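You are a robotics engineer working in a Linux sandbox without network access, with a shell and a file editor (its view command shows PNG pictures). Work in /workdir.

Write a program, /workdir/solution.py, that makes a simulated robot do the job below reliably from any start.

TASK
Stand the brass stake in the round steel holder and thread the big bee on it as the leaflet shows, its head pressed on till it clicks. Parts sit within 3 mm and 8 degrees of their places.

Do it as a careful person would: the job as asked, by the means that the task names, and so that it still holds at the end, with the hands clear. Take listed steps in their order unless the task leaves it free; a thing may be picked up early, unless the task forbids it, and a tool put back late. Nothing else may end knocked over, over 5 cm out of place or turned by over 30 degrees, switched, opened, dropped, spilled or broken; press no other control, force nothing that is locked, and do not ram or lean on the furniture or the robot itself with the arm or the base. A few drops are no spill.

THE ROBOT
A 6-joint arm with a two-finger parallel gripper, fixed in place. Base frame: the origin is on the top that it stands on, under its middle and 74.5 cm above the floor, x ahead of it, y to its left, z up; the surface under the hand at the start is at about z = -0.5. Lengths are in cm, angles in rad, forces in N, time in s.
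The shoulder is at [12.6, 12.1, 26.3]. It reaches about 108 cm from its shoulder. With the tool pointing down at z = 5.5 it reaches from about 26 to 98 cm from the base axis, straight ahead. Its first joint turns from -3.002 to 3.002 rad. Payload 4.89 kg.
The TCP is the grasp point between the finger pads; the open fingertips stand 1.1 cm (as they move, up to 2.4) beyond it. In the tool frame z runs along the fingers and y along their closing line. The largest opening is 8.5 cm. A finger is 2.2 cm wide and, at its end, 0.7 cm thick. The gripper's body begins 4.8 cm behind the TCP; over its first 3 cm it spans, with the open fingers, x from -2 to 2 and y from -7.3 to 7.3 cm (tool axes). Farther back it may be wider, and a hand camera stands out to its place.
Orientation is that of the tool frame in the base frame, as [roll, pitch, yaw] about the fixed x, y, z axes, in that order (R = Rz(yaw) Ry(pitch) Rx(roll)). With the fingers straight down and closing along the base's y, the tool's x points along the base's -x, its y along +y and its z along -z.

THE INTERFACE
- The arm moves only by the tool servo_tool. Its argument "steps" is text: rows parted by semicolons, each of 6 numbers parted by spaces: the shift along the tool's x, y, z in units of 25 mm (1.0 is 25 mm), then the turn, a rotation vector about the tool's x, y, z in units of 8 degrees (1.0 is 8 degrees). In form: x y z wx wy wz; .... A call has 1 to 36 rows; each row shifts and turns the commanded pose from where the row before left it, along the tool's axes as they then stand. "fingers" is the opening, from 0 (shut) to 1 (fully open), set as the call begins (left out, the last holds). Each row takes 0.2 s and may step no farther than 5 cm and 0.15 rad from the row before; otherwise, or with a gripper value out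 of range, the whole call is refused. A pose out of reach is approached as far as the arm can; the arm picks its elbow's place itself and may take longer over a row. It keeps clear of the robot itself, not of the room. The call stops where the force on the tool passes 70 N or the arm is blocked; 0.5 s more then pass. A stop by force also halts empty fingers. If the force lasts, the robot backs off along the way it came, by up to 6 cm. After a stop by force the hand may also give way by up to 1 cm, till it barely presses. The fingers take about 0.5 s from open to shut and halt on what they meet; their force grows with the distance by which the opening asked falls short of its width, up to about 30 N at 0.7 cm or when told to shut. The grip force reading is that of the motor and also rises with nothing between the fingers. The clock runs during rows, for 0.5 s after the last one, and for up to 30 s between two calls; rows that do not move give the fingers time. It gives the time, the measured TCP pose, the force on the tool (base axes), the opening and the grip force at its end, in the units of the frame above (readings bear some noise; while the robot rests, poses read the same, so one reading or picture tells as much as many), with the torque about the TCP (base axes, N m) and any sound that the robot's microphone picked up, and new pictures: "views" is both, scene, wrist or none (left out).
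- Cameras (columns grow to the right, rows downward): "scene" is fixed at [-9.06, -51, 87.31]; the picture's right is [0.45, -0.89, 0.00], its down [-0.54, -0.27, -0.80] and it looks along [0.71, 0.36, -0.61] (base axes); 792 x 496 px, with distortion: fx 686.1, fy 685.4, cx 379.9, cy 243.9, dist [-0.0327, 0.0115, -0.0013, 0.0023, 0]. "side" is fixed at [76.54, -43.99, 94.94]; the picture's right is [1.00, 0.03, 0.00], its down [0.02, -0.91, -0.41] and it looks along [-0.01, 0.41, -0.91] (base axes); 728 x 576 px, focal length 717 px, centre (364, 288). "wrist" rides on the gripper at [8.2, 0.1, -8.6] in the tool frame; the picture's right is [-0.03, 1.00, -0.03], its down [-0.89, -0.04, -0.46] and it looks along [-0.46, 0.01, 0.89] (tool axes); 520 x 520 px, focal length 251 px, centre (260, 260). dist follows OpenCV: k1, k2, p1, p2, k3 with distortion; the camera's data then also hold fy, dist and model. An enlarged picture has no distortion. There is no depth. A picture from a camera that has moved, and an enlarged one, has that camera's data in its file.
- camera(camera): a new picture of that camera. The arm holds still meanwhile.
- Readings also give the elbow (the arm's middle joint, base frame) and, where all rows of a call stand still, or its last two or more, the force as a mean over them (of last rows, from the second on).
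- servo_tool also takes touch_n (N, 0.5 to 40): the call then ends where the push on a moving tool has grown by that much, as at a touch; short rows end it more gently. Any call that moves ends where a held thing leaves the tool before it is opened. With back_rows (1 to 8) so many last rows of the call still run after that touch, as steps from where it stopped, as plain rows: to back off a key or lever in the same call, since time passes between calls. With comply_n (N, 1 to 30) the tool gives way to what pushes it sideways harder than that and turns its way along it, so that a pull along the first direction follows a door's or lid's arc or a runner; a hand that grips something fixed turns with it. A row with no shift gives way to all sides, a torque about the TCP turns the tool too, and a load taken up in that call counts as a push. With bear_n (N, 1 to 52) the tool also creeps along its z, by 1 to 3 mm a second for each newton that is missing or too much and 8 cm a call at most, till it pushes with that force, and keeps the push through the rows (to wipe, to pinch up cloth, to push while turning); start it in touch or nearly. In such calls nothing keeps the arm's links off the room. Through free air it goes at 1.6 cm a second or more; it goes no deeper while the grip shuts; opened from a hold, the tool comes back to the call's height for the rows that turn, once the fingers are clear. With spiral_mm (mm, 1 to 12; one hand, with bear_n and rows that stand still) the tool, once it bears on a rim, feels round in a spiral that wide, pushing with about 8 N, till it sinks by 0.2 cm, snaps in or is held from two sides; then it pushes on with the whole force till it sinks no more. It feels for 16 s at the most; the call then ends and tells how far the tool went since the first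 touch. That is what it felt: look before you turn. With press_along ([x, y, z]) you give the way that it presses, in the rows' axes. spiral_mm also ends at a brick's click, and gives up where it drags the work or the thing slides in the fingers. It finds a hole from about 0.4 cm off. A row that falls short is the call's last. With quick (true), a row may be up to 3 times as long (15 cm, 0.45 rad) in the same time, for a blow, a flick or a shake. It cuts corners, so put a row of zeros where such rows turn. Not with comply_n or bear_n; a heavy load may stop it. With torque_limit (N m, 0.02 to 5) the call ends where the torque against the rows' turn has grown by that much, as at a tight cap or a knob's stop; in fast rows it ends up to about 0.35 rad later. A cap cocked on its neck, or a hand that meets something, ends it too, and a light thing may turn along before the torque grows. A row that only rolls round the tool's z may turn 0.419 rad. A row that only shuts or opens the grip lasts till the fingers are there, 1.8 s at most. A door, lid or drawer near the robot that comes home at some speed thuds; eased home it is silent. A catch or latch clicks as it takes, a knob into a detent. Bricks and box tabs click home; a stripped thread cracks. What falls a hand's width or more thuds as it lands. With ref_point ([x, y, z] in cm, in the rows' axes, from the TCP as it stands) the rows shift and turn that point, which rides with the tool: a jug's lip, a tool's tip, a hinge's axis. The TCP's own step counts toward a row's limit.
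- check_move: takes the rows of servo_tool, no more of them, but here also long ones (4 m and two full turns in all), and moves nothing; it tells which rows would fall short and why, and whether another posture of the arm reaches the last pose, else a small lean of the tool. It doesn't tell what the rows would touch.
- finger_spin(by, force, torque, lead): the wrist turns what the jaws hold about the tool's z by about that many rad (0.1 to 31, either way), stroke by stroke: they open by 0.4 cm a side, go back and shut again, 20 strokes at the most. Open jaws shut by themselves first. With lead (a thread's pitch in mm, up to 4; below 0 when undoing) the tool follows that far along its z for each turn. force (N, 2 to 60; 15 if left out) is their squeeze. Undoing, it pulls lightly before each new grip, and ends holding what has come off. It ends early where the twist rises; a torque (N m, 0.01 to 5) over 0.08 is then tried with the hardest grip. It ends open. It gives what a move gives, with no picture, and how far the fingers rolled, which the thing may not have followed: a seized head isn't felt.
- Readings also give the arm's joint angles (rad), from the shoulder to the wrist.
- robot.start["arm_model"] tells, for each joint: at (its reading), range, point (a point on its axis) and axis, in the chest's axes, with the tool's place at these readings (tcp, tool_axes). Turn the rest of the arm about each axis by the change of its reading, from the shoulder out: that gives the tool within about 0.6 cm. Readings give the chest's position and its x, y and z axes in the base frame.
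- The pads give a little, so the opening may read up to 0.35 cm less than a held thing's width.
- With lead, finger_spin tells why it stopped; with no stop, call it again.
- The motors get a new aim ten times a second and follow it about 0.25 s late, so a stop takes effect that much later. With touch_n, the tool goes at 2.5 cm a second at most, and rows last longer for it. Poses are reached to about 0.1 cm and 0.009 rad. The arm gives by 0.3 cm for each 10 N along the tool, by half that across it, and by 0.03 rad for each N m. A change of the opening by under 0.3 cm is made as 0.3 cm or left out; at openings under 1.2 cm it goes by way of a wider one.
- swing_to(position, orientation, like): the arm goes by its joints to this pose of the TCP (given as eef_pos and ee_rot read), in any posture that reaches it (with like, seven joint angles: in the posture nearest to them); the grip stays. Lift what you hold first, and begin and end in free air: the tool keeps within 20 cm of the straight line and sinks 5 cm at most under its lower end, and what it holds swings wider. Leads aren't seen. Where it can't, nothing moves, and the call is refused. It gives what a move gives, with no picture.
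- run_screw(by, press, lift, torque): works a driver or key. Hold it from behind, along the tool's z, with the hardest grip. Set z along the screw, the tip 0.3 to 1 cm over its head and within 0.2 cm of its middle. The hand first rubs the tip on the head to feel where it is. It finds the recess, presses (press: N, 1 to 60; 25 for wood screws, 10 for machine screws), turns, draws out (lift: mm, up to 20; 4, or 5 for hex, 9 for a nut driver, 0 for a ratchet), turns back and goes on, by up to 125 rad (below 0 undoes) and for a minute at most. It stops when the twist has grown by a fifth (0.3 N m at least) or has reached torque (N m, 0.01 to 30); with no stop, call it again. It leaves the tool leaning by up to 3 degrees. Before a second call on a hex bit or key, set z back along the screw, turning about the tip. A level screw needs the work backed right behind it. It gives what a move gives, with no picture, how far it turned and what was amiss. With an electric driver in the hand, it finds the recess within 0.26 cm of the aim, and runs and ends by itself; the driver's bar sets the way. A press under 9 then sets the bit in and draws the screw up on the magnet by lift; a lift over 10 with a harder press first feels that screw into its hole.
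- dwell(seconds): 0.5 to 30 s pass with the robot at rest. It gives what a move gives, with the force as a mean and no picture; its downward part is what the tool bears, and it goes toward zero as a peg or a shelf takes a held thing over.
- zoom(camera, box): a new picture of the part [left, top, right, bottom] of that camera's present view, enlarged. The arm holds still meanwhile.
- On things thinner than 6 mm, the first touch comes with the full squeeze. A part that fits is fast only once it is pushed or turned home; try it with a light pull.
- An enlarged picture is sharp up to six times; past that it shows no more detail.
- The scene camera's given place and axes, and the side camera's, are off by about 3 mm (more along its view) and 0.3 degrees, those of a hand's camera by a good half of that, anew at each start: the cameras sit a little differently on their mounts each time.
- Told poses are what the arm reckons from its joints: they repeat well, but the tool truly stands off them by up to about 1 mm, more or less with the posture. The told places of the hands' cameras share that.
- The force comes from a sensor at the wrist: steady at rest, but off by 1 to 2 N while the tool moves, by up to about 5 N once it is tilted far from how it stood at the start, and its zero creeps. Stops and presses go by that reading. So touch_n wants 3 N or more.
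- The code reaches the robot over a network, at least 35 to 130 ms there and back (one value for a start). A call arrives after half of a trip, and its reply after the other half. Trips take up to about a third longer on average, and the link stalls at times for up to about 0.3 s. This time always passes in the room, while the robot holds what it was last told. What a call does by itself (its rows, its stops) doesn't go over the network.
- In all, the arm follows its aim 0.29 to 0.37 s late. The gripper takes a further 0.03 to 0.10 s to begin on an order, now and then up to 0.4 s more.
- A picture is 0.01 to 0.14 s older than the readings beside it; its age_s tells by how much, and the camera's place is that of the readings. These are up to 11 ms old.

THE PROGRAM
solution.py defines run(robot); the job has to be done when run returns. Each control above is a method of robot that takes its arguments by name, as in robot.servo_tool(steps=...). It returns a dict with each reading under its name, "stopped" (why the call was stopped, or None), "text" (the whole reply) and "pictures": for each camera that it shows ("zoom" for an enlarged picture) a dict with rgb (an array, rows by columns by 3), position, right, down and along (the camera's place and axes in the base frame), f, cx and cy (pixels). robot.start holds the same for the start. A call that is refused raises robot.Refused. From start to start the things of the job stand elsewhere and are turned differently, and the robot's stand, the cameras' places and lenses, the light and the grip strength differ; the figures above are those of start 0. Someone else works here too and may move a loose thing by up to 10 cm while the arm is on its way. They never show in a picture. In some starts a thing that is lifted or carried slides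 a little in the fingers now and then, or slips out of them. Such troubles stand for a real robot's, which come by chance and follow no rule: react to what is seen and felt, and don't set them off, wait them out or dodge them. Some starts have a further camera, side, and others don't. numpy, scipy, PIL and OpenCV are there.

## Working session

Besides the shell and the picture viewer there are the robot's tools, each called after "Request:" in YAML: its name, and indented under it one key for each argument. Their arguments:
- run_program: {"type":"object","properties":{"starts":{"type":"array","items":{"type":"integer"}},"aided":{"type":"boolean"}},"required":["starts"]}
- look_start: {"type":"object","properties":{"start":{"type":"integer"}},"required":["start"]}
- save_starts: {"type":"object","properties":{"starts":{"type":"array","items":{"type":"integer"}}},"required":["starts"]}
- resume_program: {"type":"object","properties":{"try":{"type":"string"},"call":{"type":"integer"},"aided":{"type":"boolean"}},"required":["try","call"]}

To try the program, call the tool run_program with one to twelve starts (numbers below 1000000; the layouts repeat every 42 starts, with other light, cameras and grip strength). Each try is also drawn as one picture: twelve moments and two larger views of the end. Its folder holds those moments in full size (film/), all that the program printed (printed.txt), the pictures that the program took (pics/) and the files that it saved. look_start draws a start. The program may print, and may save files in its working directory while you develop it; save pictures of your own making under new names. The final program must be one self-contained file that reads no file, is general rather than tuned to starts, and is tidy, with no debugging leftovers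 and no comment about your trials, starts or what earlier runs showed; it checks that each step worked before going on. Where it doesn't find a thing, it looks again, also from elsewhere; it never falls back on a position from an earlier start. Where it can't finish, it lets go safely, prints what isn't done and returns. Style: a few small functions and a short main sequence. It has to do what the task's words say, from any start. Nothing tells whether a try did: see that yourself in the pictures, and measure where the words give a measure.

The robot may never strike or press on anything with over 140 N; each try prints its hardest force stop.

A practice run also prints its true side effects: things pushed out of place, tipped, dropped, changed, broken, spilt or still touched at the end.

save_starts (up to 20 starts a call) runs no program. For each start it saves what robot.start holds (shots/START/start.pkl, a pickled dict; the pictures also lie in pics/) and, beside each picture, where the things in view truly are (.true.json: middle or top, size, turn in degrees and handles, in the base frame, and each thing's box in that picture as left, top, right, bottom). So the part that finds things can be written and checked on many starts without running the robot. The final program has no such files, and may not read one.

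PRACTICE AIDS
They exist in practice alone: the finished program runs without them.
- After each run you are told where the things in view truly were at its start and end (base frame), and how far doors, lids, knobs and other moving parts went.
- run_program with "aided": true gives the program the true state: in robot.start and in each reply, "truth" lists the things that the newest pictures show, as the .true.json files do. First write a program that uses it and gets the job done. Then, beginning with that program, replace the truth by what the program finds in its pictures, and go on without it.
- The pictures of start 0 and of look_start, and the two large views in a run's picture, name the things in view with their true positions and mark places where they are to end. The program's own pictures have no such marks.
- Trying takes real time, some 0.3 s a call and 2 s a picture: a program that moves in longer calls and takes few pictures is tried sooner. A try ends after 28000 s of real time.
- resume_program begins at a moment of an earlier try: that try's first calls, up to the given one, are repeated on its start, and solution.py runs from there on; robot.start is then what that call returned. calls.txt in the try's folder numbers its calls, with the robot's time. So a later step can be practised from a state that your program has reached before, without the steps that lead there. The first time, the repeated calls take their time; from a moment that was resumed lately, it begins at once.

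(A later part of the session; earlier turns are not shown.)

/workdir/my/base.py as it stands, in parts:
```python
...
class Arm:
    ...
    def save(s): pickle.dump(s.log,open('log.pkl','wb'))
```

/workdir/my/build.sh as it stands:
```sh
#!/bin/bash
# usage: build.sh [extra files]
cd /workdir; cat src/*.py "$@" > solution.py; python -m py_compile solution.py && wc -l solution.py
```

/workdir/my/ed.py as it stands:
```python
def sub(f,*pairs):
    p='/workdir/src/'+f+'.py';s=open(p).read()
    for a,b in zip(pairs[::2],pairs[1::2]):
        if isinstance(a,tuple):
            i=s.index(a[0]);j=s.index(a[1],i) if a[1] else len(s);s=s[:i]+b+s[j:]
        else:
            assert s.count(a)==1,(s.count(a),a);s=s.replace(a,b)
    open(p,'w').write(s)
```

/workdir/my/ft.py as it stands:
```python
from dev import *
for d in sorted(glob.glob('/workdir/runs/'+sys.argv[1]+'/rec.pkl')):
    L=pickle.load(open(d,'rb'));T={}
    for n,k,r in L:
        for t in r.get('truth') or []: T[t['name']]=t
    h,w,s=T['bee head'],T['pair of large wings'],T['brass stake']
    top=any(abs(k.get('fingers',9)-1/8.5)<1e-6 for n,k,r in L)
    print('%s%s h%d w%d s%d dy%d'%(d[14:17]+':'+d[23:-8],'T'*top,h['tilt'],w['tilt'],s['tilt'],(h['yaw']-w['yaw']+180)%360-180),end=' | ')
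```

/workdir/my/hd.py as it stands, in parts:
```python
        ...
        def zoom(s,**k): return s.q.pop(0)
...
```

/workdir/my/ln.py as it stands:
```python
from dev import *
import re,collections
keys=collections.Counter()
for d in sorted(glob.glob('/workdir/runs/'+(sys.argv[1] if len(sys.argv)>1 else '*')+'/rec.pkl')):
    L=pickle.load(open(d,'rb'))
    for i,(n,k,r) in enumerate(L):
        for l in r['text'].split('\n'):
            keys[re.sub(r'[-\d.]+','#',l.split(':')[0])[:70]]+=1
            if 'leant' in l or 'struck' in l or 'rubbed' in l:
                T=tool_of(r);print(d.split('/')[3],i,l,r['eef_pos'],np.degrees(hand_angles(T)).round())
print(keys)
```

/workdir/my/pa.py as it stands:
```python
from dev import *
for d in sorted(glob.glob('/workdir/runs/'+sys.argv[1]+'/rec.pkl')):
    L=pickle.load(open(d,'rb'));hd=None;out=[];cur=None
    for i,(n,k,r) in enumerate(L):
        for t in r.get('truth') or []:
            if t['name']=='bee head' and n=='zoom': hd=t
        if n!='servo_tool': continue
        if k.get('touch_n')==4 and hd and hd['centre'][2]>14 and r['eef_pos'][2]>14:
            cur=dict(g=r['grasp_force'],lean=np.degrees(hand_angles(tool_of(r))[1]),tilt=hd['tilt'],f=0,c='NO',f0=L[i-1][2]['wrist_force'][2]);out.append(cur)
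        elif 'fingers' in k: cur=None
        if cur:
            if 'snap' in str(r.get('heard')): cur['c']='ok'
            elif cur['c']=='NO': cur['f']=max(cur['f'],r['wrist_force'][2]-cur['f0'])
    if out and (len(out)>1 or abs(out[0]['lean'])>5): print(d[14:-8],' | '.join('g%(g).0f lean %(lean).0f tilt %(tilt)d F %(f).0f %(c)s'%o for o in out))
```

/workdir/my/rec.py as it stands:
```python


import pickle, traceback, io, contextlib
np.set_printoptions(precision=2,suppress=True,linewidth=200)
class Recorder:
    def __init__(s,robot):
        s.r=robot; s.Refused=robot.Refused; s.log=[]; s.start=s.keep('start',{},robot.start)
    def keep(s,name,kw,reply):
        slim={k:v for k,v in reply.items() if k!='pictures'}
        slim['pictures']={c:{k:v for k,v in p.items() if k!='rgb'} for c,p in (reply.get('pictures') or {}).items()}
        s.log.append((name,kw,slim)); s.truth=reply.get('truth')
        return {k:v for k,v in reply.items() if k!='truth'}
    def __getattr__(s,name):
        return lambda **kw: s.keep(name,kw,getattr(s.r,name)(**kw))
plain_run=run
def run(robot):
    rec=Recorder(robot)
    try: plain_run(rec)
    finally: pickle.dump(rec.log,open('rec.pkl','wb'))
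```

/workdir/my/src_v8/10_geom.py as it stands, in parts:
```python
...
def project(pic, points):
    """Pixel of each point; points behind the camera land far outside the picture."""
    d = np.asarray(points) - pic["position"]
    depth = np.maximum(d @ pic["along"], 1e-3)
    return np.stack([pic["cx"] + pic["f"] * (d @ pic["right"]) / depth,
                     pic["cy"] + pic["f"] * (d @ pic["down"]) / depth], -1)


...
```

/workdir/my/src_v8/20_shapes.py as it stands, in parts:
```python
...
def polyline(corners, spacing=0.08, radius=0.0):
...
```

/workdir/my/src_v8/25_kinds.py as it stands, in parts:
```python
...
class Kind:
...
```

Request:
run_program:
  starts: [202,209,217,231,237,244,251,259]
  aided: true

```text
start 202: the program ran to its end; ended at 439 s after 272 calls; force stops 0; side effects: none; picture: runs/045_start202/film.png
truly, at the start (base frame, cm): round steel holder middle [13.5, -90.3, 1.4], turned -45.0 degrees; brass stake middle [22.6, -75.2, 8.3], turned -43.0 degrees; tapered tail bead middle [14.1, -70.6, 0.7], turned 52.0 degrees; flat bead middle [30.3, -49.9, 0.3], turned 79.0 degrees; flat bead middle [33.4, -75.3, 0.3], turned 100.0 degrees; flat bead middle [24.1, -62.2, 0.3], turned -147.0 degrees; pair of large wings middle [7.6, -63.4, 0.3], turned -175.0 degrees; barrel bead middle [27.8, -69.2, 0.5], turned 124.0 degrees; bee head middle [16.1, -78.3, 0.9], turned -1.0 degrees; cutter leaflet middle [37.2, -23.5, 13.0], turned -76.0 degrees; can strip middle [20.6, -33.8, 0.9], turned -81.0 degrees; strip rest middle [20.6, -33.8, 0.3], turned -81.0 degrees; cutter die middle [12.8, -36.9, 2.2], turned -76.0 degrees; round punch middle [19.0, -18.3, 2.7], turned -76.0 degrees; round punch middle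 [14.5, -19.4, 2.7], turned -76.0 degrees; round punch middle [10.1, -20.5, 2.7], turned -76.0 degrees
truly, at the end (base frame, cm): round steel holder middle [13.5, -90.3, 1.4], turned -45.0 degrees; brass stake middle [13.6, -90.5, 8.3], turned -43.0 degrees; tapered tail bead middle [13.6, -90.5, 8.3], turned -52.0 degrees; flat bead middle [13.7, -90.6, 9.8], turned 4.0 degrees; flat bead middle [13.7, -90.6, 10.9], turned -21.0 degrees; flat bead middle [13.7, -90.7, 12.0], turned 94.0 degrees; pair of large wings middle [13.2, -91.3, 13.2], turned 139.0 degrees; barrel bead middle [13.8, -90.7, 14.5], turned -16.0 degrees; bee head middle [13.7, -90.8, 17.0], turned 140.0 degrees; wooden stake rest middle [22.7, -75.2, 1.2], turned -87.0 degrees; thumb nut middle [9.3, -57.9, 0.4], turned 7.0 degrees

start 209: the program ran to its end; ended at 490 s after 295 calls; force stops 0; side effects: none; picture: runs/045_start209/film.png
truly, at the start (base frame, cm): round steel holder middle [100.5, -16.7, 1.6], turned -147.0 degrees; brass stake middle [88.3, -11.4, 8.5], turned -2.0 degrees; tapered tail bead middle [90.7, -5.7, 0.9], turned 1.0 degrees; flat bead middle [79.7, -3.3, 0.5], turned 60.0 degrees; flat bead middle [61.7, -22.5, 0.5], turned 124.0 degrees; flat bead middle [69.1, -16.5, 0.5], turned -170.0 degrees; pair of large wings middle [66.5, -5.4, 0.5], turned -66.0 degrees; barrel bead middle [78.1, -14.0, 0.7], turned -35.0 degrees; bee head middle [75.2, -24.6, 1.1], turned 170.0 degrees; cutter leaflet middle [39.3, 22.3, 13.2], turned -11.0 degrees; round punch middle [26.8, 8.1, 2.9], turned -11.0 degrees; round punch middle [25.9, 3.6, 2.9], turned -11.0 degrees; can strip middle [41.7, 3.1, 1.2], turned -16.0 degrees;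 strip rest middle [41.7, 3.1, 0.5], turned -16.0 degrees; round punch middle [25.0, -0.9, 2.9], turned -11.0 degrees; punch stand middle [24.5, -3.2, 0.7], turned -11.0 degrees
truly, at the end (base frame, cm): round steel holder middle [100.5, -16.7, 1.6], turned -147.0 degrees; brass stake middle [100.8, -16.8, 8.5], turned -9.0 degrees; tapered tail bead middle [100.8, -16.8, 8.5], turned 141.0 degrees; flat bead middle [100.8, -16.9, 10.0], turned -91.0 degrees; flat bead middle [100.9, -16.9, 11.1], turned -18.0 degrees; flat bead middle [100.9, -16.9, 12.2], turned 49.0 degrees; pair of large wings middle [101.1, -17.7, 13.4], turned -172.0 degrees; barrel bead middle [101.0, -16.9, 14.7], turned 173.0 degrees; bee head middle [101.0, -17.0, 17.2], turned -170.0 degrees; wooden stake rest middle [88.0, -11.6, 1.4], turned 34.0 degrees; bee leaflet middle [87.6, 12.0, 13.2], turned -14.0 degrees
Setback: the head slipped out of the fingers.

start 217: the program ran to its end; ended at 398 s after 242 calls; force stops 0; side effects: none; picture: runs/045_start217/film.png
truly, at the start (base frame, cm): round steel holder middle [104.2, 21.2, 1.0], turned -140.0 degrees; brass stake middle [87.0, 18.5, 7.9], turned -5.0 degrees; tapered tail bead middle [68.7, 16.7, 0.3], turned -82.0 degrees; flat bead middle [95.6, 3.0, -0.2], turned 17.0 degrees; flat bead middle [86.6, 24.9, -0.2], turned 125.0 degrees; flat bead middle [79.3, 14.2, -0.2], turned 67.0 degrees; pair of large wings middle [78.7, 5.8, -0.1], turned -69.0 degrees; barrel bead middle [84.8, 2.1, 0.1], turned -132.0 degrees; bee head middle [70.3, 26.5, 0.5], turned 25.0 degrees; thumb nut middle [66.0, 9.2, 0.0], turned 40.0 degrees; guide plate middle [48.3, 3.6, 0.0], turned 2.0 degrees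; thumb nut middle [66.1, 22.5, 0.0], turned 74.0 degrees; cutter die middle [46.7, 12.8, 1.8], turned 5.0 degrees; can strip middle [47.1, 21.1, 0.5], turned 3.0 degrees; strip rest middle [47.1, 21.1, -0.1], turned 3.0 degrees; wooden stake rest middle [87.1, 18.3, 0.8], turned -5.0 degrees
truly, at the end (base frame, cm): round steel holder middle [104.2, 21.2, 1.0], turned -140.0 degrees; brass stake middle [104.4, 21.3, 7.8], turned -15.0 degrees; tapered tail bead middle [104.4, 21.3, 7.8], turned 122.0 degrees; flat bead middle [104.4, 21.3, 9.4], turned -38.0 degrees; flat bead middle [104.5, 21.4, 10.5], turned 34.0 degrees; flat bead middle [104.5, 21.4, 11.6], turned -132.0 degrees; pair of large wings middle [104.8, 20.7, 12.7], turned -161.0 degrees; barrel bead middle [104.6, 21.5, 14.0], turned 108.0 degrees; bee head middle [104.6, 21.5, 16.5], turned -160.0 degrees; bee leaflet middle [85.2, 42.9, 12.5], turned 6.0 degrees; wooden stake rest middle [87.0, 18.4, 0.8], turned -5.0 degrees

start 231: the program ran to its end; ended at 553 s after 328 calls; force stops 0; side effects: none; picture: runs/045_start231/film.png
truly, at the start (base frame, cm): round steel holder middle [93.5, -50.2, 1.5], turned -153.0 degrees; brass stake middle [72.5, -38.9, 8.4], turned 4.0 degrees; tapered tail bead middle [72.8, -28.2, 0.8], turned -159.0 degrees; flat bead middle [65.4, -34.3, 0.4], turned 81.0 degrees; flat bead middle [79.2, -28.6, 0.4], turned 75.0 degrees; flat bead middle [56.4, -30.4, 0.4], turned -55.0 degrees; pair of large wings middle [57.4, -39.3, 0.5], turned 128.0 degrees; barrel bead middle [60.6, -21.7, 0.6], turned -52.0 degrees; bee head middle [85.1, -35.2, 1.0], turned -116.0 degrees; cutter die middle [38.4, -17.1, 2.3],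 turned -34.0 degrees; can strip middle [44.3, -10.7, 1.1], turned -30.0 degrees; strip rest middle [44.3, -10.7, 0.4], turned -30.0 degrees; thumb nut middle [54.1, -24.8, 0.5], turned 19.0 degrees; guide plate middle [33.2, -29.0, 0.5], turned -30.0 degrees; thumb nut middle [49.9, -32.8, 0.5], turned 60.0 degrees; round punch middle [24.9, -8.0, 2.8], turned -34.0 degrees
truly, at the end (base frame, cm): round steel holder middle [93.5, -50.2, 1.5], turned -153.0 degrees; brass stake middle [93.6, -50.4, 8.4], turned 14.0 degrees; tapered tail bead middle [93.6, -50.4, 8.4], turned 37.0 degrees; flat bead middle [93.6, -50.5, 12.1], turned -69.0 degrees; flat bead middle [93.7, -50.5, 11.1], turned 177.0 degrees; flat bead middle [93.6, -50.4, 10.0], turned 148.0 degrees; pair of large wings middle [93.8, -49.7, 13.4], turned -10.0 degrees; barrel bead middle [93.8, -50.6, 14.6], turned 157.0 degrees; bee head middle [93.8, -50.6, 17.1], turned -9.0 degrees; wooden stake rest middle [72.6, -39.1, 1.3], turned -11.0 degrees; bee leaflet middle [88.0, -16.6, 13.1], turned -34.0 degrees
Setback: the head is no longer where it was seen.
Setback: the black flat bead slipped out of the fingers.

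start 237: the program ran to its end; ended at 485 s after 292 calls; force stops 0; side effects: none; picture: runs/045_start237/film.png
truly, at the start (base frame, cm): round steel holder middle [28.6, -91.6, 0.9], turned 31.0 degrees; brass stake middle [17.2, -70.4, 7.8], turned -82.0 degrees; tapered tail bead middle [24.7, -48.0, 0.2], turned -106.0 degrees; flat bead middle [15.8, -62.7, -0.2], turned -148.0 degrees; flat bead middle [31.3, -63.8, -0.2], turned 72.0 degrees; flat bead middle [4.6, -70.5, -0.2], turned 72.0 degrees; pair of large wings middle [17.1, -55.5, -0.1], turned 38.0 degrees; barrel bead middle [33.6, -46.1, 0.0], turned 105.0 degrees; bee head middle [31.2, -77.7, 0.4], turned -47.0 degrees; cutter leaflet middle [38.3, -19.7, 12.5], turned -81.0 degrees; can strip middle [23.5, -29.4, 0.5], turned -82.0 degrees; strip rest middle [23.5, -29.4, -0.2], turned -82.0 degrees; round punch middle [18.5, -13.1, 2.2], turned -81.0 degrees; round punch middle [13.9, -13.8, 2.2], turned -81.0 degrees; cutter die middle [14.0, -31.5, 1.7], turned -71.0 degrees
truly, at the end (base frame, cm): round steel holder middle [28.6, -91.6, 0.9], turned 31.0 degrees; brass stake middle [28.8, -91.6, 7.8], turned -72.0 degrees; tapered tail bead middle [28.9, -91.6, 7.8], turned 80.0 degrees; flat bead middle [28.8, -91.6, 9.3], turned 92.0 degrees; flat bead middle [28.9, -91.6, 10.4], turned -69.0 degrees; flat bead middle [29.0, -91.7, 11.5], turned -39.0 degrees; pair of large wings middle [29.4, -90.9, 12.7], turned -30.0 degrees; barrel bead middle [29.1, -91.6, 14.0], turned 15.0 degrees; bee head middle [29.1, -91.6, 16.5], turned -31.0 degrees; wooden stake rest middle [17.2, -70.5, 0.7], turned -80.0 degrees; bee leaflet middle [47.6, -72.5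, 12.5], turned -82.0 degrees
Setback: the head is no longer where it was seen.

start 244: the program ran to its end; ended at 505 s after 300 calls; force stops 0; side effects: none; picture: runs/045_start244/film.png
truly, at the start (base frame, cm): round steel holder middle [13.6, -90.3, 1.5], turned -45.0 degrees; brass stake middle [22.7, -75.2, 8.4], turned -43.0 degrees; tapered tail bead middle [14.1, -70.6, 0.8], turned 52.0 degrees; flat bead middle [30.3, -49.9, 0.3], turned 79.0 degrees; flat bead middle [33.4, -75.3, 0.3], turned 100.0 degrees; flat bead middle [24.1, -62.2, 0.3], turned -147.0 degrees; pair of large wings middle [7.6, -63.4, 0.4], turned -175.0 degrees; barrel bead middle [27.9, -69.2, 0.6], turned 124.0 degrees; bee head middle [16.1, -78.3, 1.0], turned -1.0 degrees; thumb nut middle [9.3, -57.9, 0.5], turned 7.0 degrees; guide plate middle [0.7, -43.5, 0.5], turned -85.0 degrees
truly, at the end (base frame, cm): round steel holder middle [13.6, -90.3, 1.5], turned -45.0 degrees; brass stake middle [13.6, -90.6, 8.3], turned -43.0 degrees; tapered tail bead middle [13.6, -90.6, 8.3], turned -56.0 degrees; flat bead middle [13.6, -90.6, 9.9], turned 3.0 degrees; flat bead middle [13.7, -90.7, 11.0], turned 145.0 degrees; flat bead middle [13.7, -90.7, 12.1], turned 94.0 degrees; pair of large wings middle [13.1, -91.4, 13.2], turned 140.0 degrees; barrel bead middle [13.7, -90.8, 14.5], turned -16.0 degrees; bee head middle [13.7, -90.9, 17.0], turned 141.0 degrees; wooden stake rest middle [22.8, -75.1, 1.3], turned -87.0 degrees; bee leaflet middle [48.1, -66.2, 13.0], turned -75.0 degrees; thumb nut middle [16.7, -56.5, 0.5], turned -8.0 degrees; thumb nut middle [9.3, -57.9, 0.5], turned 7.0 degrees
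Setback: the black flat bead slipped out of the fingers.

start 251: the program ran to its end; ended at 520 s after 313 calls; force stops 0; side effects: none; picture: runs/045_start251/film.png
truly, at the start (base frame, cm): round steel holder middle [100.5, -16.7, 1.1], turned -147.0 degrees; brass stake middle [88.3, -11.4, 8.0], turned -2.0 degrees; tapered tail bead middle [90.7, -5.7, 0.4], turned 1.0 degrees; flat bead middle [79.7, -3.3, -0.1], turned 60.0 degrees; flat bead middle [61.7, -22.5, -0.1], turned 124.0 degrees; flat bead middle [69.1, -16.5, -0.1], turned -170.0 degrees; pair of large wings middle [66.5, -5.4, 0.0], turned -66.0 degrees; barrel bead middle [78.1, -14.0, 0.2], turned -35.0 degrees; bee head middle [75.2, -24.6, 0.6], turned 170.0 degrees; thumb nut middle [59.4, -16.8, 0.1], turned 85.0 degrees; thumb nut middle [57.7, 0.4, 0.1], turned 54.0 degrees; cutter die middle [42.2, -5.6, 1.9], turned -13.0 degrees; guide plate middle [40.6, -14.0, 0.1], turned -14.0 degrees; can strip middle [41.7, 3.1, 0.6], turned -16.0 degrees; strip rest middle [41.7, 3.1, 0.0], turned -16.0 degrees; wooden stake rest middle [88.0, -11.5, 0.9], turned 33.0 degrees
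truly, at the end (base frame, cm): round steel holder middle [100.5, -16.7, 1.1], turned -147.0 degrees; brass stake middle [100.7, -16.9, 8.0], turned -1.0 degrees; tapered tail bead middle [100.7, -17.0, 8.0], turned 86.0 degrees; flat bead middle [100.7, -17.0, 9.5], turned -141.0 degrees; flat bead middle [100.7, -17.0, 10.6], turned -65.0 degrees; flat bead middle [100.8, -17.0, 11.7], turned -4.0 degrees; pair of large wings middle [100.4, -17.8, 12.8], turned 150.0 degrees; barrel bead middle [100.8, -17.2, 14.1], turned 124.0 degrees; bee head middle [100.8, -17.2, 16.6], turned 150.0 degrees; wooden stake rest middle [88.1, -11.5, 0.9], turned 33.0 degrees; bee leaflet middle [87.6, 12.0, 12.6], turned -14.0 degrees
Setback: the head is no longer where it was seen.
Setback: the head slipped out of the fingers.

start 259: the program ran to its end; ended at 631 s after 387 calls; force stops 0; side effects: none; picture: runs/045_start259/film.png
truly, at the start (base frame, cm): round steel holder middle [104.2, 21.2, 1.5], turned -140.0 degrees; brass stake middle [87.0, 18.5, 8.4], turned -5.0 degrees; tapered tail bead middle [68.7, 16.7, 0.8], turned -82.0 degrees; flat bead middle [95.6, 3.0, 0.3], turned 17.0 degrees; flat bead middle [86.6, 24.9, 0.3], turned 125.0 degrees; flat bead middle [79.3, 14.2, 0.3], turned 67.0 degrees; pair of large wings middle [78.7, 5.8, 0.4], turned -69.0 degrees; barrel bead middle [84.8, 2.1, 0.6], turned -132.0 degrees; bee head middle [70.3, 26.5, 1.0], turned 25.0 degrees; guide plate middle [48.3, 3.6, 0.5], turned 2.0 degrees; cutter die middle [46.7, 12.8, 2.3], turned 5.0 degrees; thumb nut middle [66.0, 9.2, 0.5], turned 40.0 degrees; can strip middle [47.1, 21.1, 1.0], turned 3.0 degrees; round punch middle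 [30.9, 3.5, 2.8], turned 5.0 degrees; strip rest middle [47.1, 21.1, 0.4], turned 3.0 degrees; round punch middle [31.3, -1.1, 2.8], turned 5.0 degrees
truly, at the end (base frame, cm): round steel holder middle [104.2, 21.2, 1.5], turned -140.0 degrees; brass stake middle [104.0, 21.3, 8.4], turned -8.0 degrees; tapered tail bead middle [104.1, 21.3, 8.4], turned 14.0 degrees; flat bead middle [104.0, 21.4, 9.9], turned -58.0 degrees; flat bead middle [104.0, 21.4, 11.0], turned 36.0 degrees; flat bead middle [103.9, 21.5, 12.1], turned -132.0 degrees; pair of large wings middle [104.4, 20.8, 13.3], turned -150.0 degrees; barrel bead middle [103.9, 21.6, 14.5], turned 89.0 degrees; bee head middle [103.8, 21.6, 17.0], turned -151.0 degrees; bee leaflet middle [85.2, 42.9, 13.0], turned 6.0 degrees; wooden stake rest middle [87.0, 18.4, 1.3], turned -5.0 degrees; thumb nut middle [66.1, 22.5, 0.5], turned 74.0 degrees
Setback: the tail bead slipped out of the fingers.
Setback: the tail bead is no longer where it was seen.
```

```bash
cd /workdir; my/build.sh; awk 'length>120{print FILENAME": "FNR": "length}' src/*.py; python -m pyflakes solution.py 2>&1 | head; python -m pycodestyle --max-line-length=120 solution.py 2>&1 | head; python - <<'E'
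import re,ast
s=open('solution.py').read();t=ast.parse(s)
names=set()
for n in ast.walk(t):
    if isinstance(n,(ast.FunctionDef,ast.ClassDef)): names.add(n.name)
    if isinstance(n,ast.Name) and isinstance(n.ctx,ast.Store): names.add(n.id)
    if isinstance(n,ast.Attribute) and isinstance(n.ctx,ast.Store): names.add(n.attr)
print([n for n in names if len(re.findall(r'\b'+n+r'\b',s))<2])
for f in ast.walk(t):
    if isinstance(f,ast.FunctionDef):
        st={n.id for n in ast.walk(f) if isinstance(n,ast.Name) and isinstance(n.ctx,ast.Store)}|{a.arg for a in f.args.args}
        ld={n.id for n in ast.walk(f) if isinstance(n,ast.Name) and isinstance(n.ctx,ast.Load)}
        if st-ld-{'_','self'}: print(f.name,st-ld)
        if f.end_lineno-f.lineno>22: print('long',f.name,f.end_lineno-f.lineno)
E
cd my; python pa.py '045*'; python ln.py '045*'; python ft.py '045*'
```

```text
1329 solution.py
src/20_shapes.py: 63: 121
python3.13: No module named pyflakes
python3.13: No module named pycodestyle
['run']
long plan 31
long insert 30
045_start202 g23 lean 7 tilt 2 F 14 NO | g0 lean 14 tilt 11 F 0 NO | g21 lean 18 tilt 11 F 11 ok
045_start209 g36 lean 18 tilt 2 F 15 NO | g0 lean 25 tilt 12 F 0 NO | g32 lean 34 tilt 12 F 13 ok
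045_start217 g28 lean 29 tilt 1 F 9 ok
045_start231 g37 lean -31 tilt 5 F 14 ok
045_start237 g32 lean 20 tilt 1 F 13 NO | g0 lean 27 tilt 1 F 2 NO | g28 lean 23 tilt 1 F 9 ok
045_start244 g31 lean 10 tilt 4 F 14 ok
045_start251 g29 lean 19 tilt 3 F 9 ok
045_start259 g27 lean 28 tilt 2 F 14 NO | g0 lean 35 tilt 11 F 0 NO | g25 lean 27 tilt 11 F 12 ok
Counter({'clock': 1548, 'eef_pos': 1548, 'ee_rot': 1548, 'wrist_force': 1548, 'moment': 1548, 'grip_width': 1548, 'grasp_force': 1548, 'joint angles': 1548, 'elbow': 1548, 'chest position': 1548, 'chest axes': 1548, "joints allow a turn about the tool's z of": 1540, '# times; it has an f, cx and cy of its own': 873, 'mean force': 306, 'stopped in row #': 27, 'taken': 16, 'heard': 9, 'out of reach, approached as far as the arm can': 1})
045:202 h3 w2 s2 dy1 | 045:209 h2 w2 s2 dy2 | 045:217 h2 w2 s2 dy1 | 045:231 h2 w2 s2 dy1 | 045:237 h2 w2 s2 dy-1 | 045:244 h3 w2 s2 dy1 | 045:251 h2 w2 s2 dy0 | 045:259 h3 w2 s2 dy-1 | 
```

View /workdir/runs/045_start251/film.png

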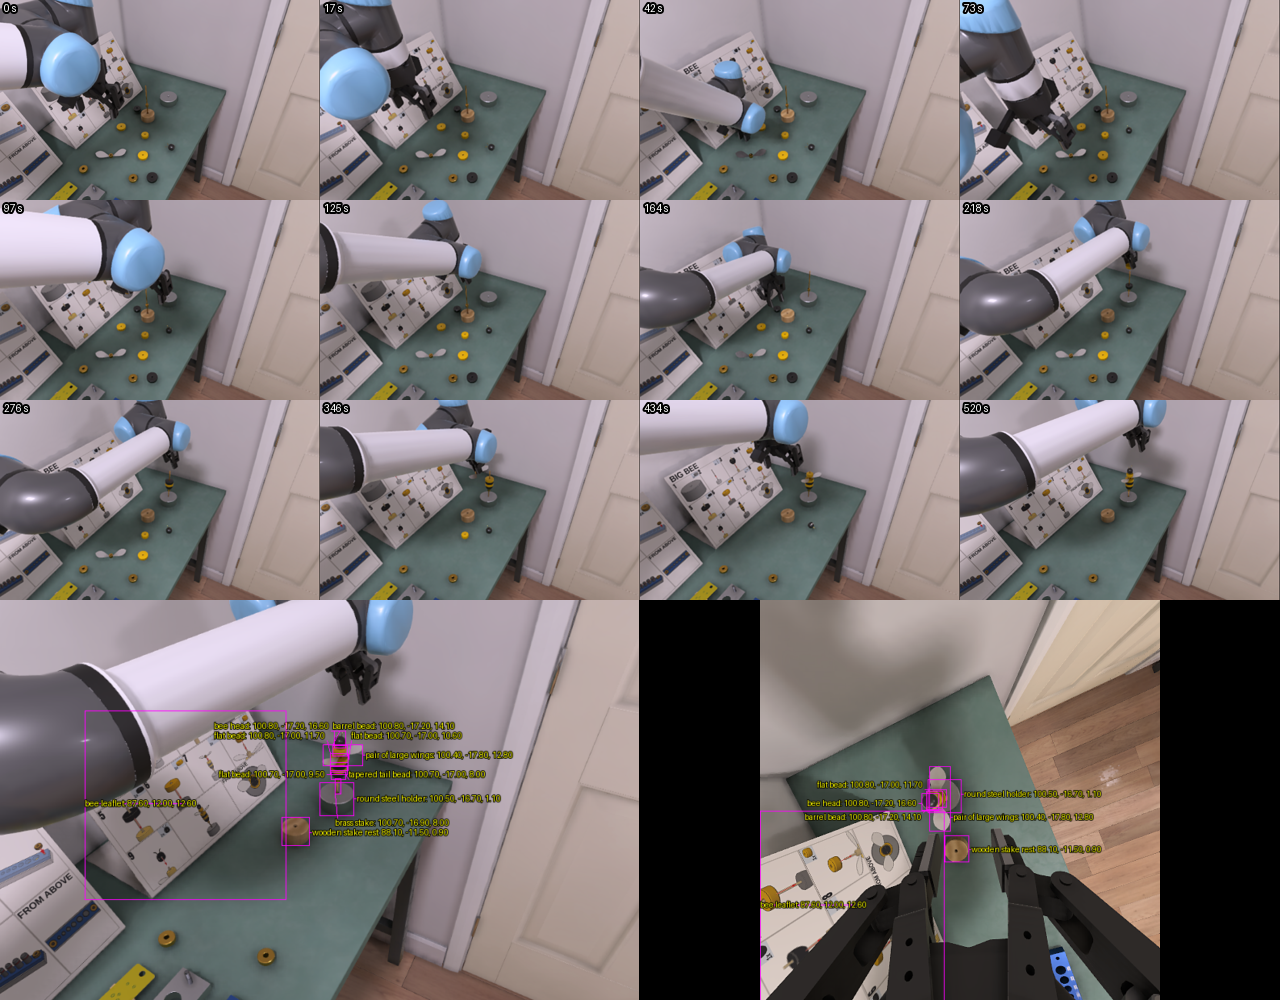

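```bash
cd /workdir; ls runs | head -8; ls runs/001*/pics | head -30; ls my/*.png | head -40
```

```text
004_start0
005_start0
006_start0
007_start0
008_start0
009_start0
009_start1
009_start12
my/a.png
my/b.png
my/m_scene_0.png
my/m_scene_12.png
my/m_scene_24.png
my/m_side_0.png
my/m_side_12.png
my/m_side_24.png
my/m_wrist_0.png
my/m_wrist_12.png
my/m_wrist_24.png
my/o.pngls: cannot access 'runs/001*/pics': No such file or directory
```

```bash
cd /workdir; cat > my/lf.py <<'E'


def run(robot):
    r=robot.camera(camera='side')
    t=[t for t in r['truth'] if t['name']=='bee leaflet'][0]
    c=project(r['pictures']['side'],np.array(t['centre'])).astype(int)
    robot.zoom(camera='side',box=[int(c[0]-170),int(c[1]-120),int(c[0]+170),int(c[1]+150)])
E
my/build.sh my/lf.py
```

```text
1336 solution.py
```

Request:
resume_program:
  try: "045_start209"
  call: 295
  aided: true

```text
start 209: the program ran to its end; ended at 490 s after 2 calls; force stops 0; side effects: none; picture: runs/046_start209/film.png
truly, at the start (base frame, cm): round steel holder middle [100.5, -16.7, 1.6], turned -147.0 degrees; brass stake middle [88.3, -11.4, 8.5], turned -2.0 degrees; tapered tail bead middle [90.7, -5.7, 0.9], turned 1.0 degrees; flat bead middle [79.7, -3.3, 0.5], turned 60.0 degrees; flat bead middle [61.7, -22.5, 0.5], turned 124.0 degrees; flat bead middle [69.1, -16.5, 0.5], turned -170.0 degrees; pair of large wings middle [66.5, -5.4, 0.5], turned -66.0 degrees; barrel bead middle [78.1, -14.0, 0.7], turned -35.0 degrees; bee head middle [75.2, -24.6, 1.1], turned 170.0 degrees; cutter leaflet middle [39.3, 22.3, 13.2], turned -11.0 degrees; round punch middle [26.8, 8.1, 2.9], turned -11.0 degrees; round punch middle [25.9, 3.6, 2.9], turned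 -11.0 degrees; can strip middle [41.7, 3.1, 1.2], turned -16.0 degrees; strip rest middle [41.7, 3.1, 0.5], turned -16.0 degrees; round punch middle [25.0, -0.9, 2.9], turned -11.0 degrees; punch stand middle [24.5, -3.2, 0.7], turned -11.0 degrees
truly, at the end (base frame, cm): round steel holder middle [100.5, -16.7, 1.6], turned -147.0 degrees; flat bead middle [100.8, -16.9, 10.0], turned -91.0 degrees; flat bead middle [100.9, -16.9, 11.1], turned -18.0 degrees; flat bead middle [100.9, -16.9, 12.2], turned 49.0 degrees; pair of large wings middle [101.1, -17.7, 13.4], turned -172.0 degrees; barrel bead middle [101.0, -16.9, 14.7], turned 173.0 degrees; bee head middle [101.0, -17.0, 17.2], turned -170.0 degrees; wooden stake rest middle [88.0, -11.6, 1.4], turned 34.0 degrees; bee leaflet middle [87.6, 12.0, 13.2], turned -14.0 degrees
```

```bash
cd /workdir; cp $(ls runs/046_start209/pics/*_zoom.png | tail -1) my/o.png; python -c "
from PIL import Image
m=Image.open('my/o.png');m.resize((m.width*2,m.height*2),Image.LANCZOS).save('my/o.png')"
```

```text
(no output)
```

View /workdir/my/o.png

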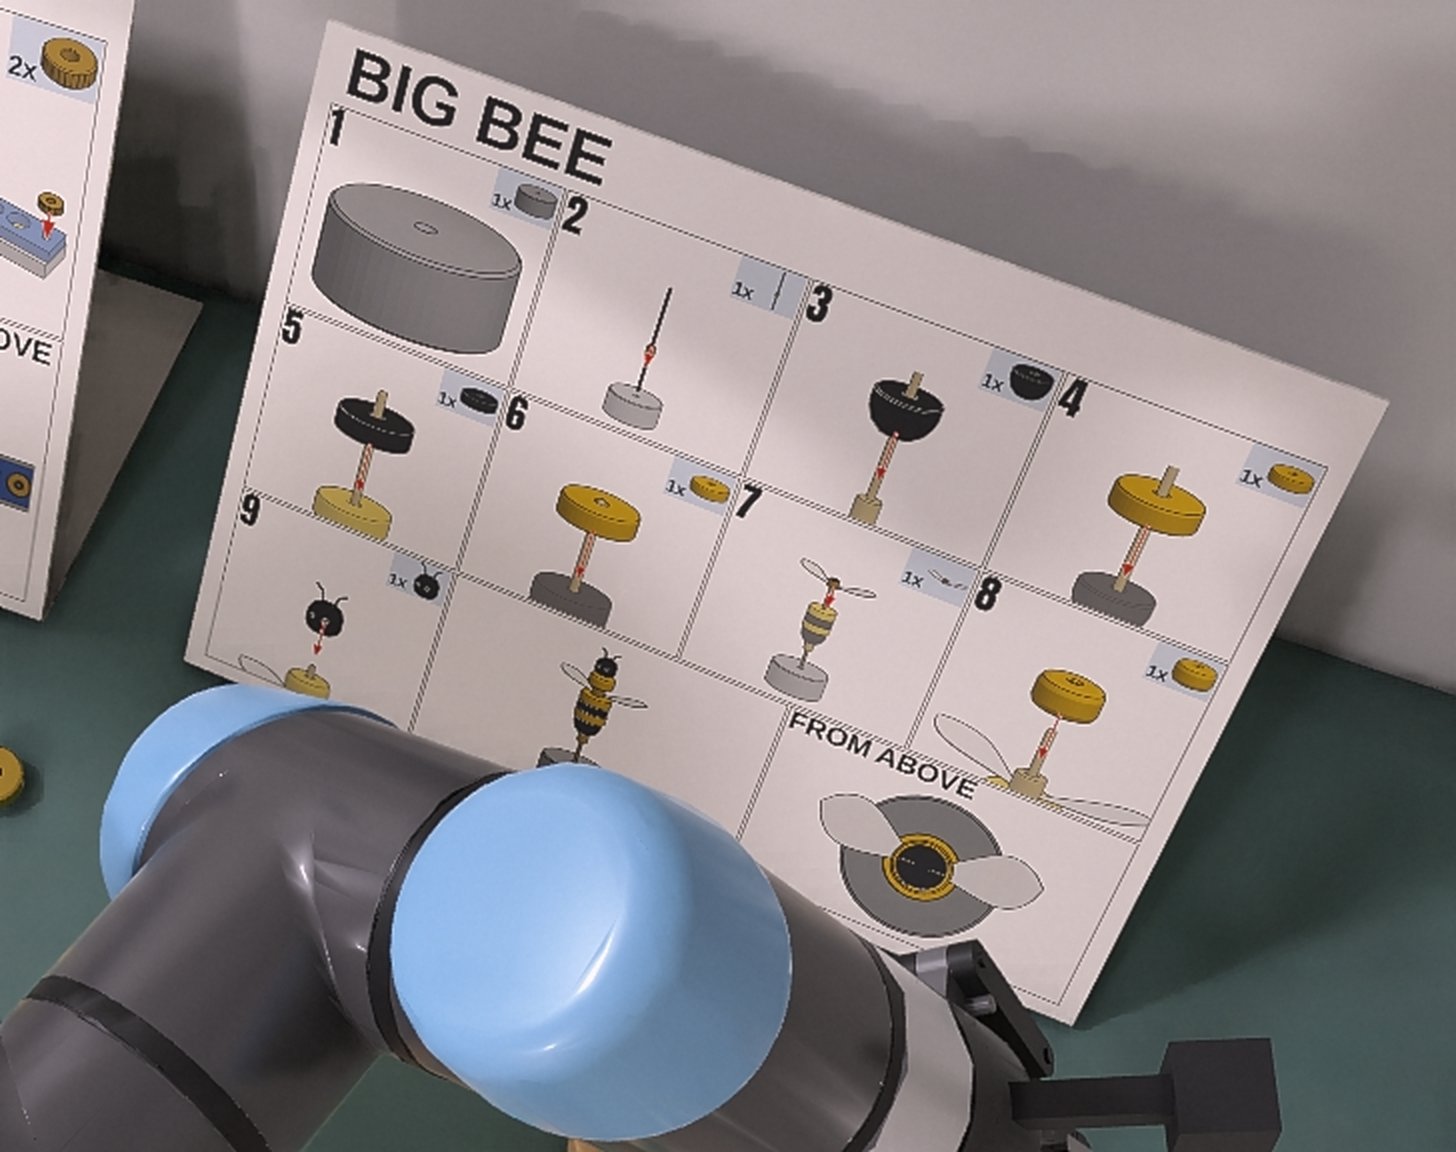

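```bash
cd /workdir/my; python - <<'E'
from ed import sub
sub('25_kinds','Kind("wings"','Kind("pair of wings"')
sub('20_shapes',('FEELERS = ','EYES = '),'''FEELERS = np.concatenate([polyline([(0.42 * x, 0, 1.14), (0.61 * x, 0, 1.89), (1.1 * x, 0, 2.19)], 0.025, 0.055)
                          for x in (1, -1)])
''')
E
cd ..; my/build.sh my/rec.py; df -h . | tail -1
```

```text
1348 solution.py
/dev/vda        252G  8.3G   73G  11% /
```

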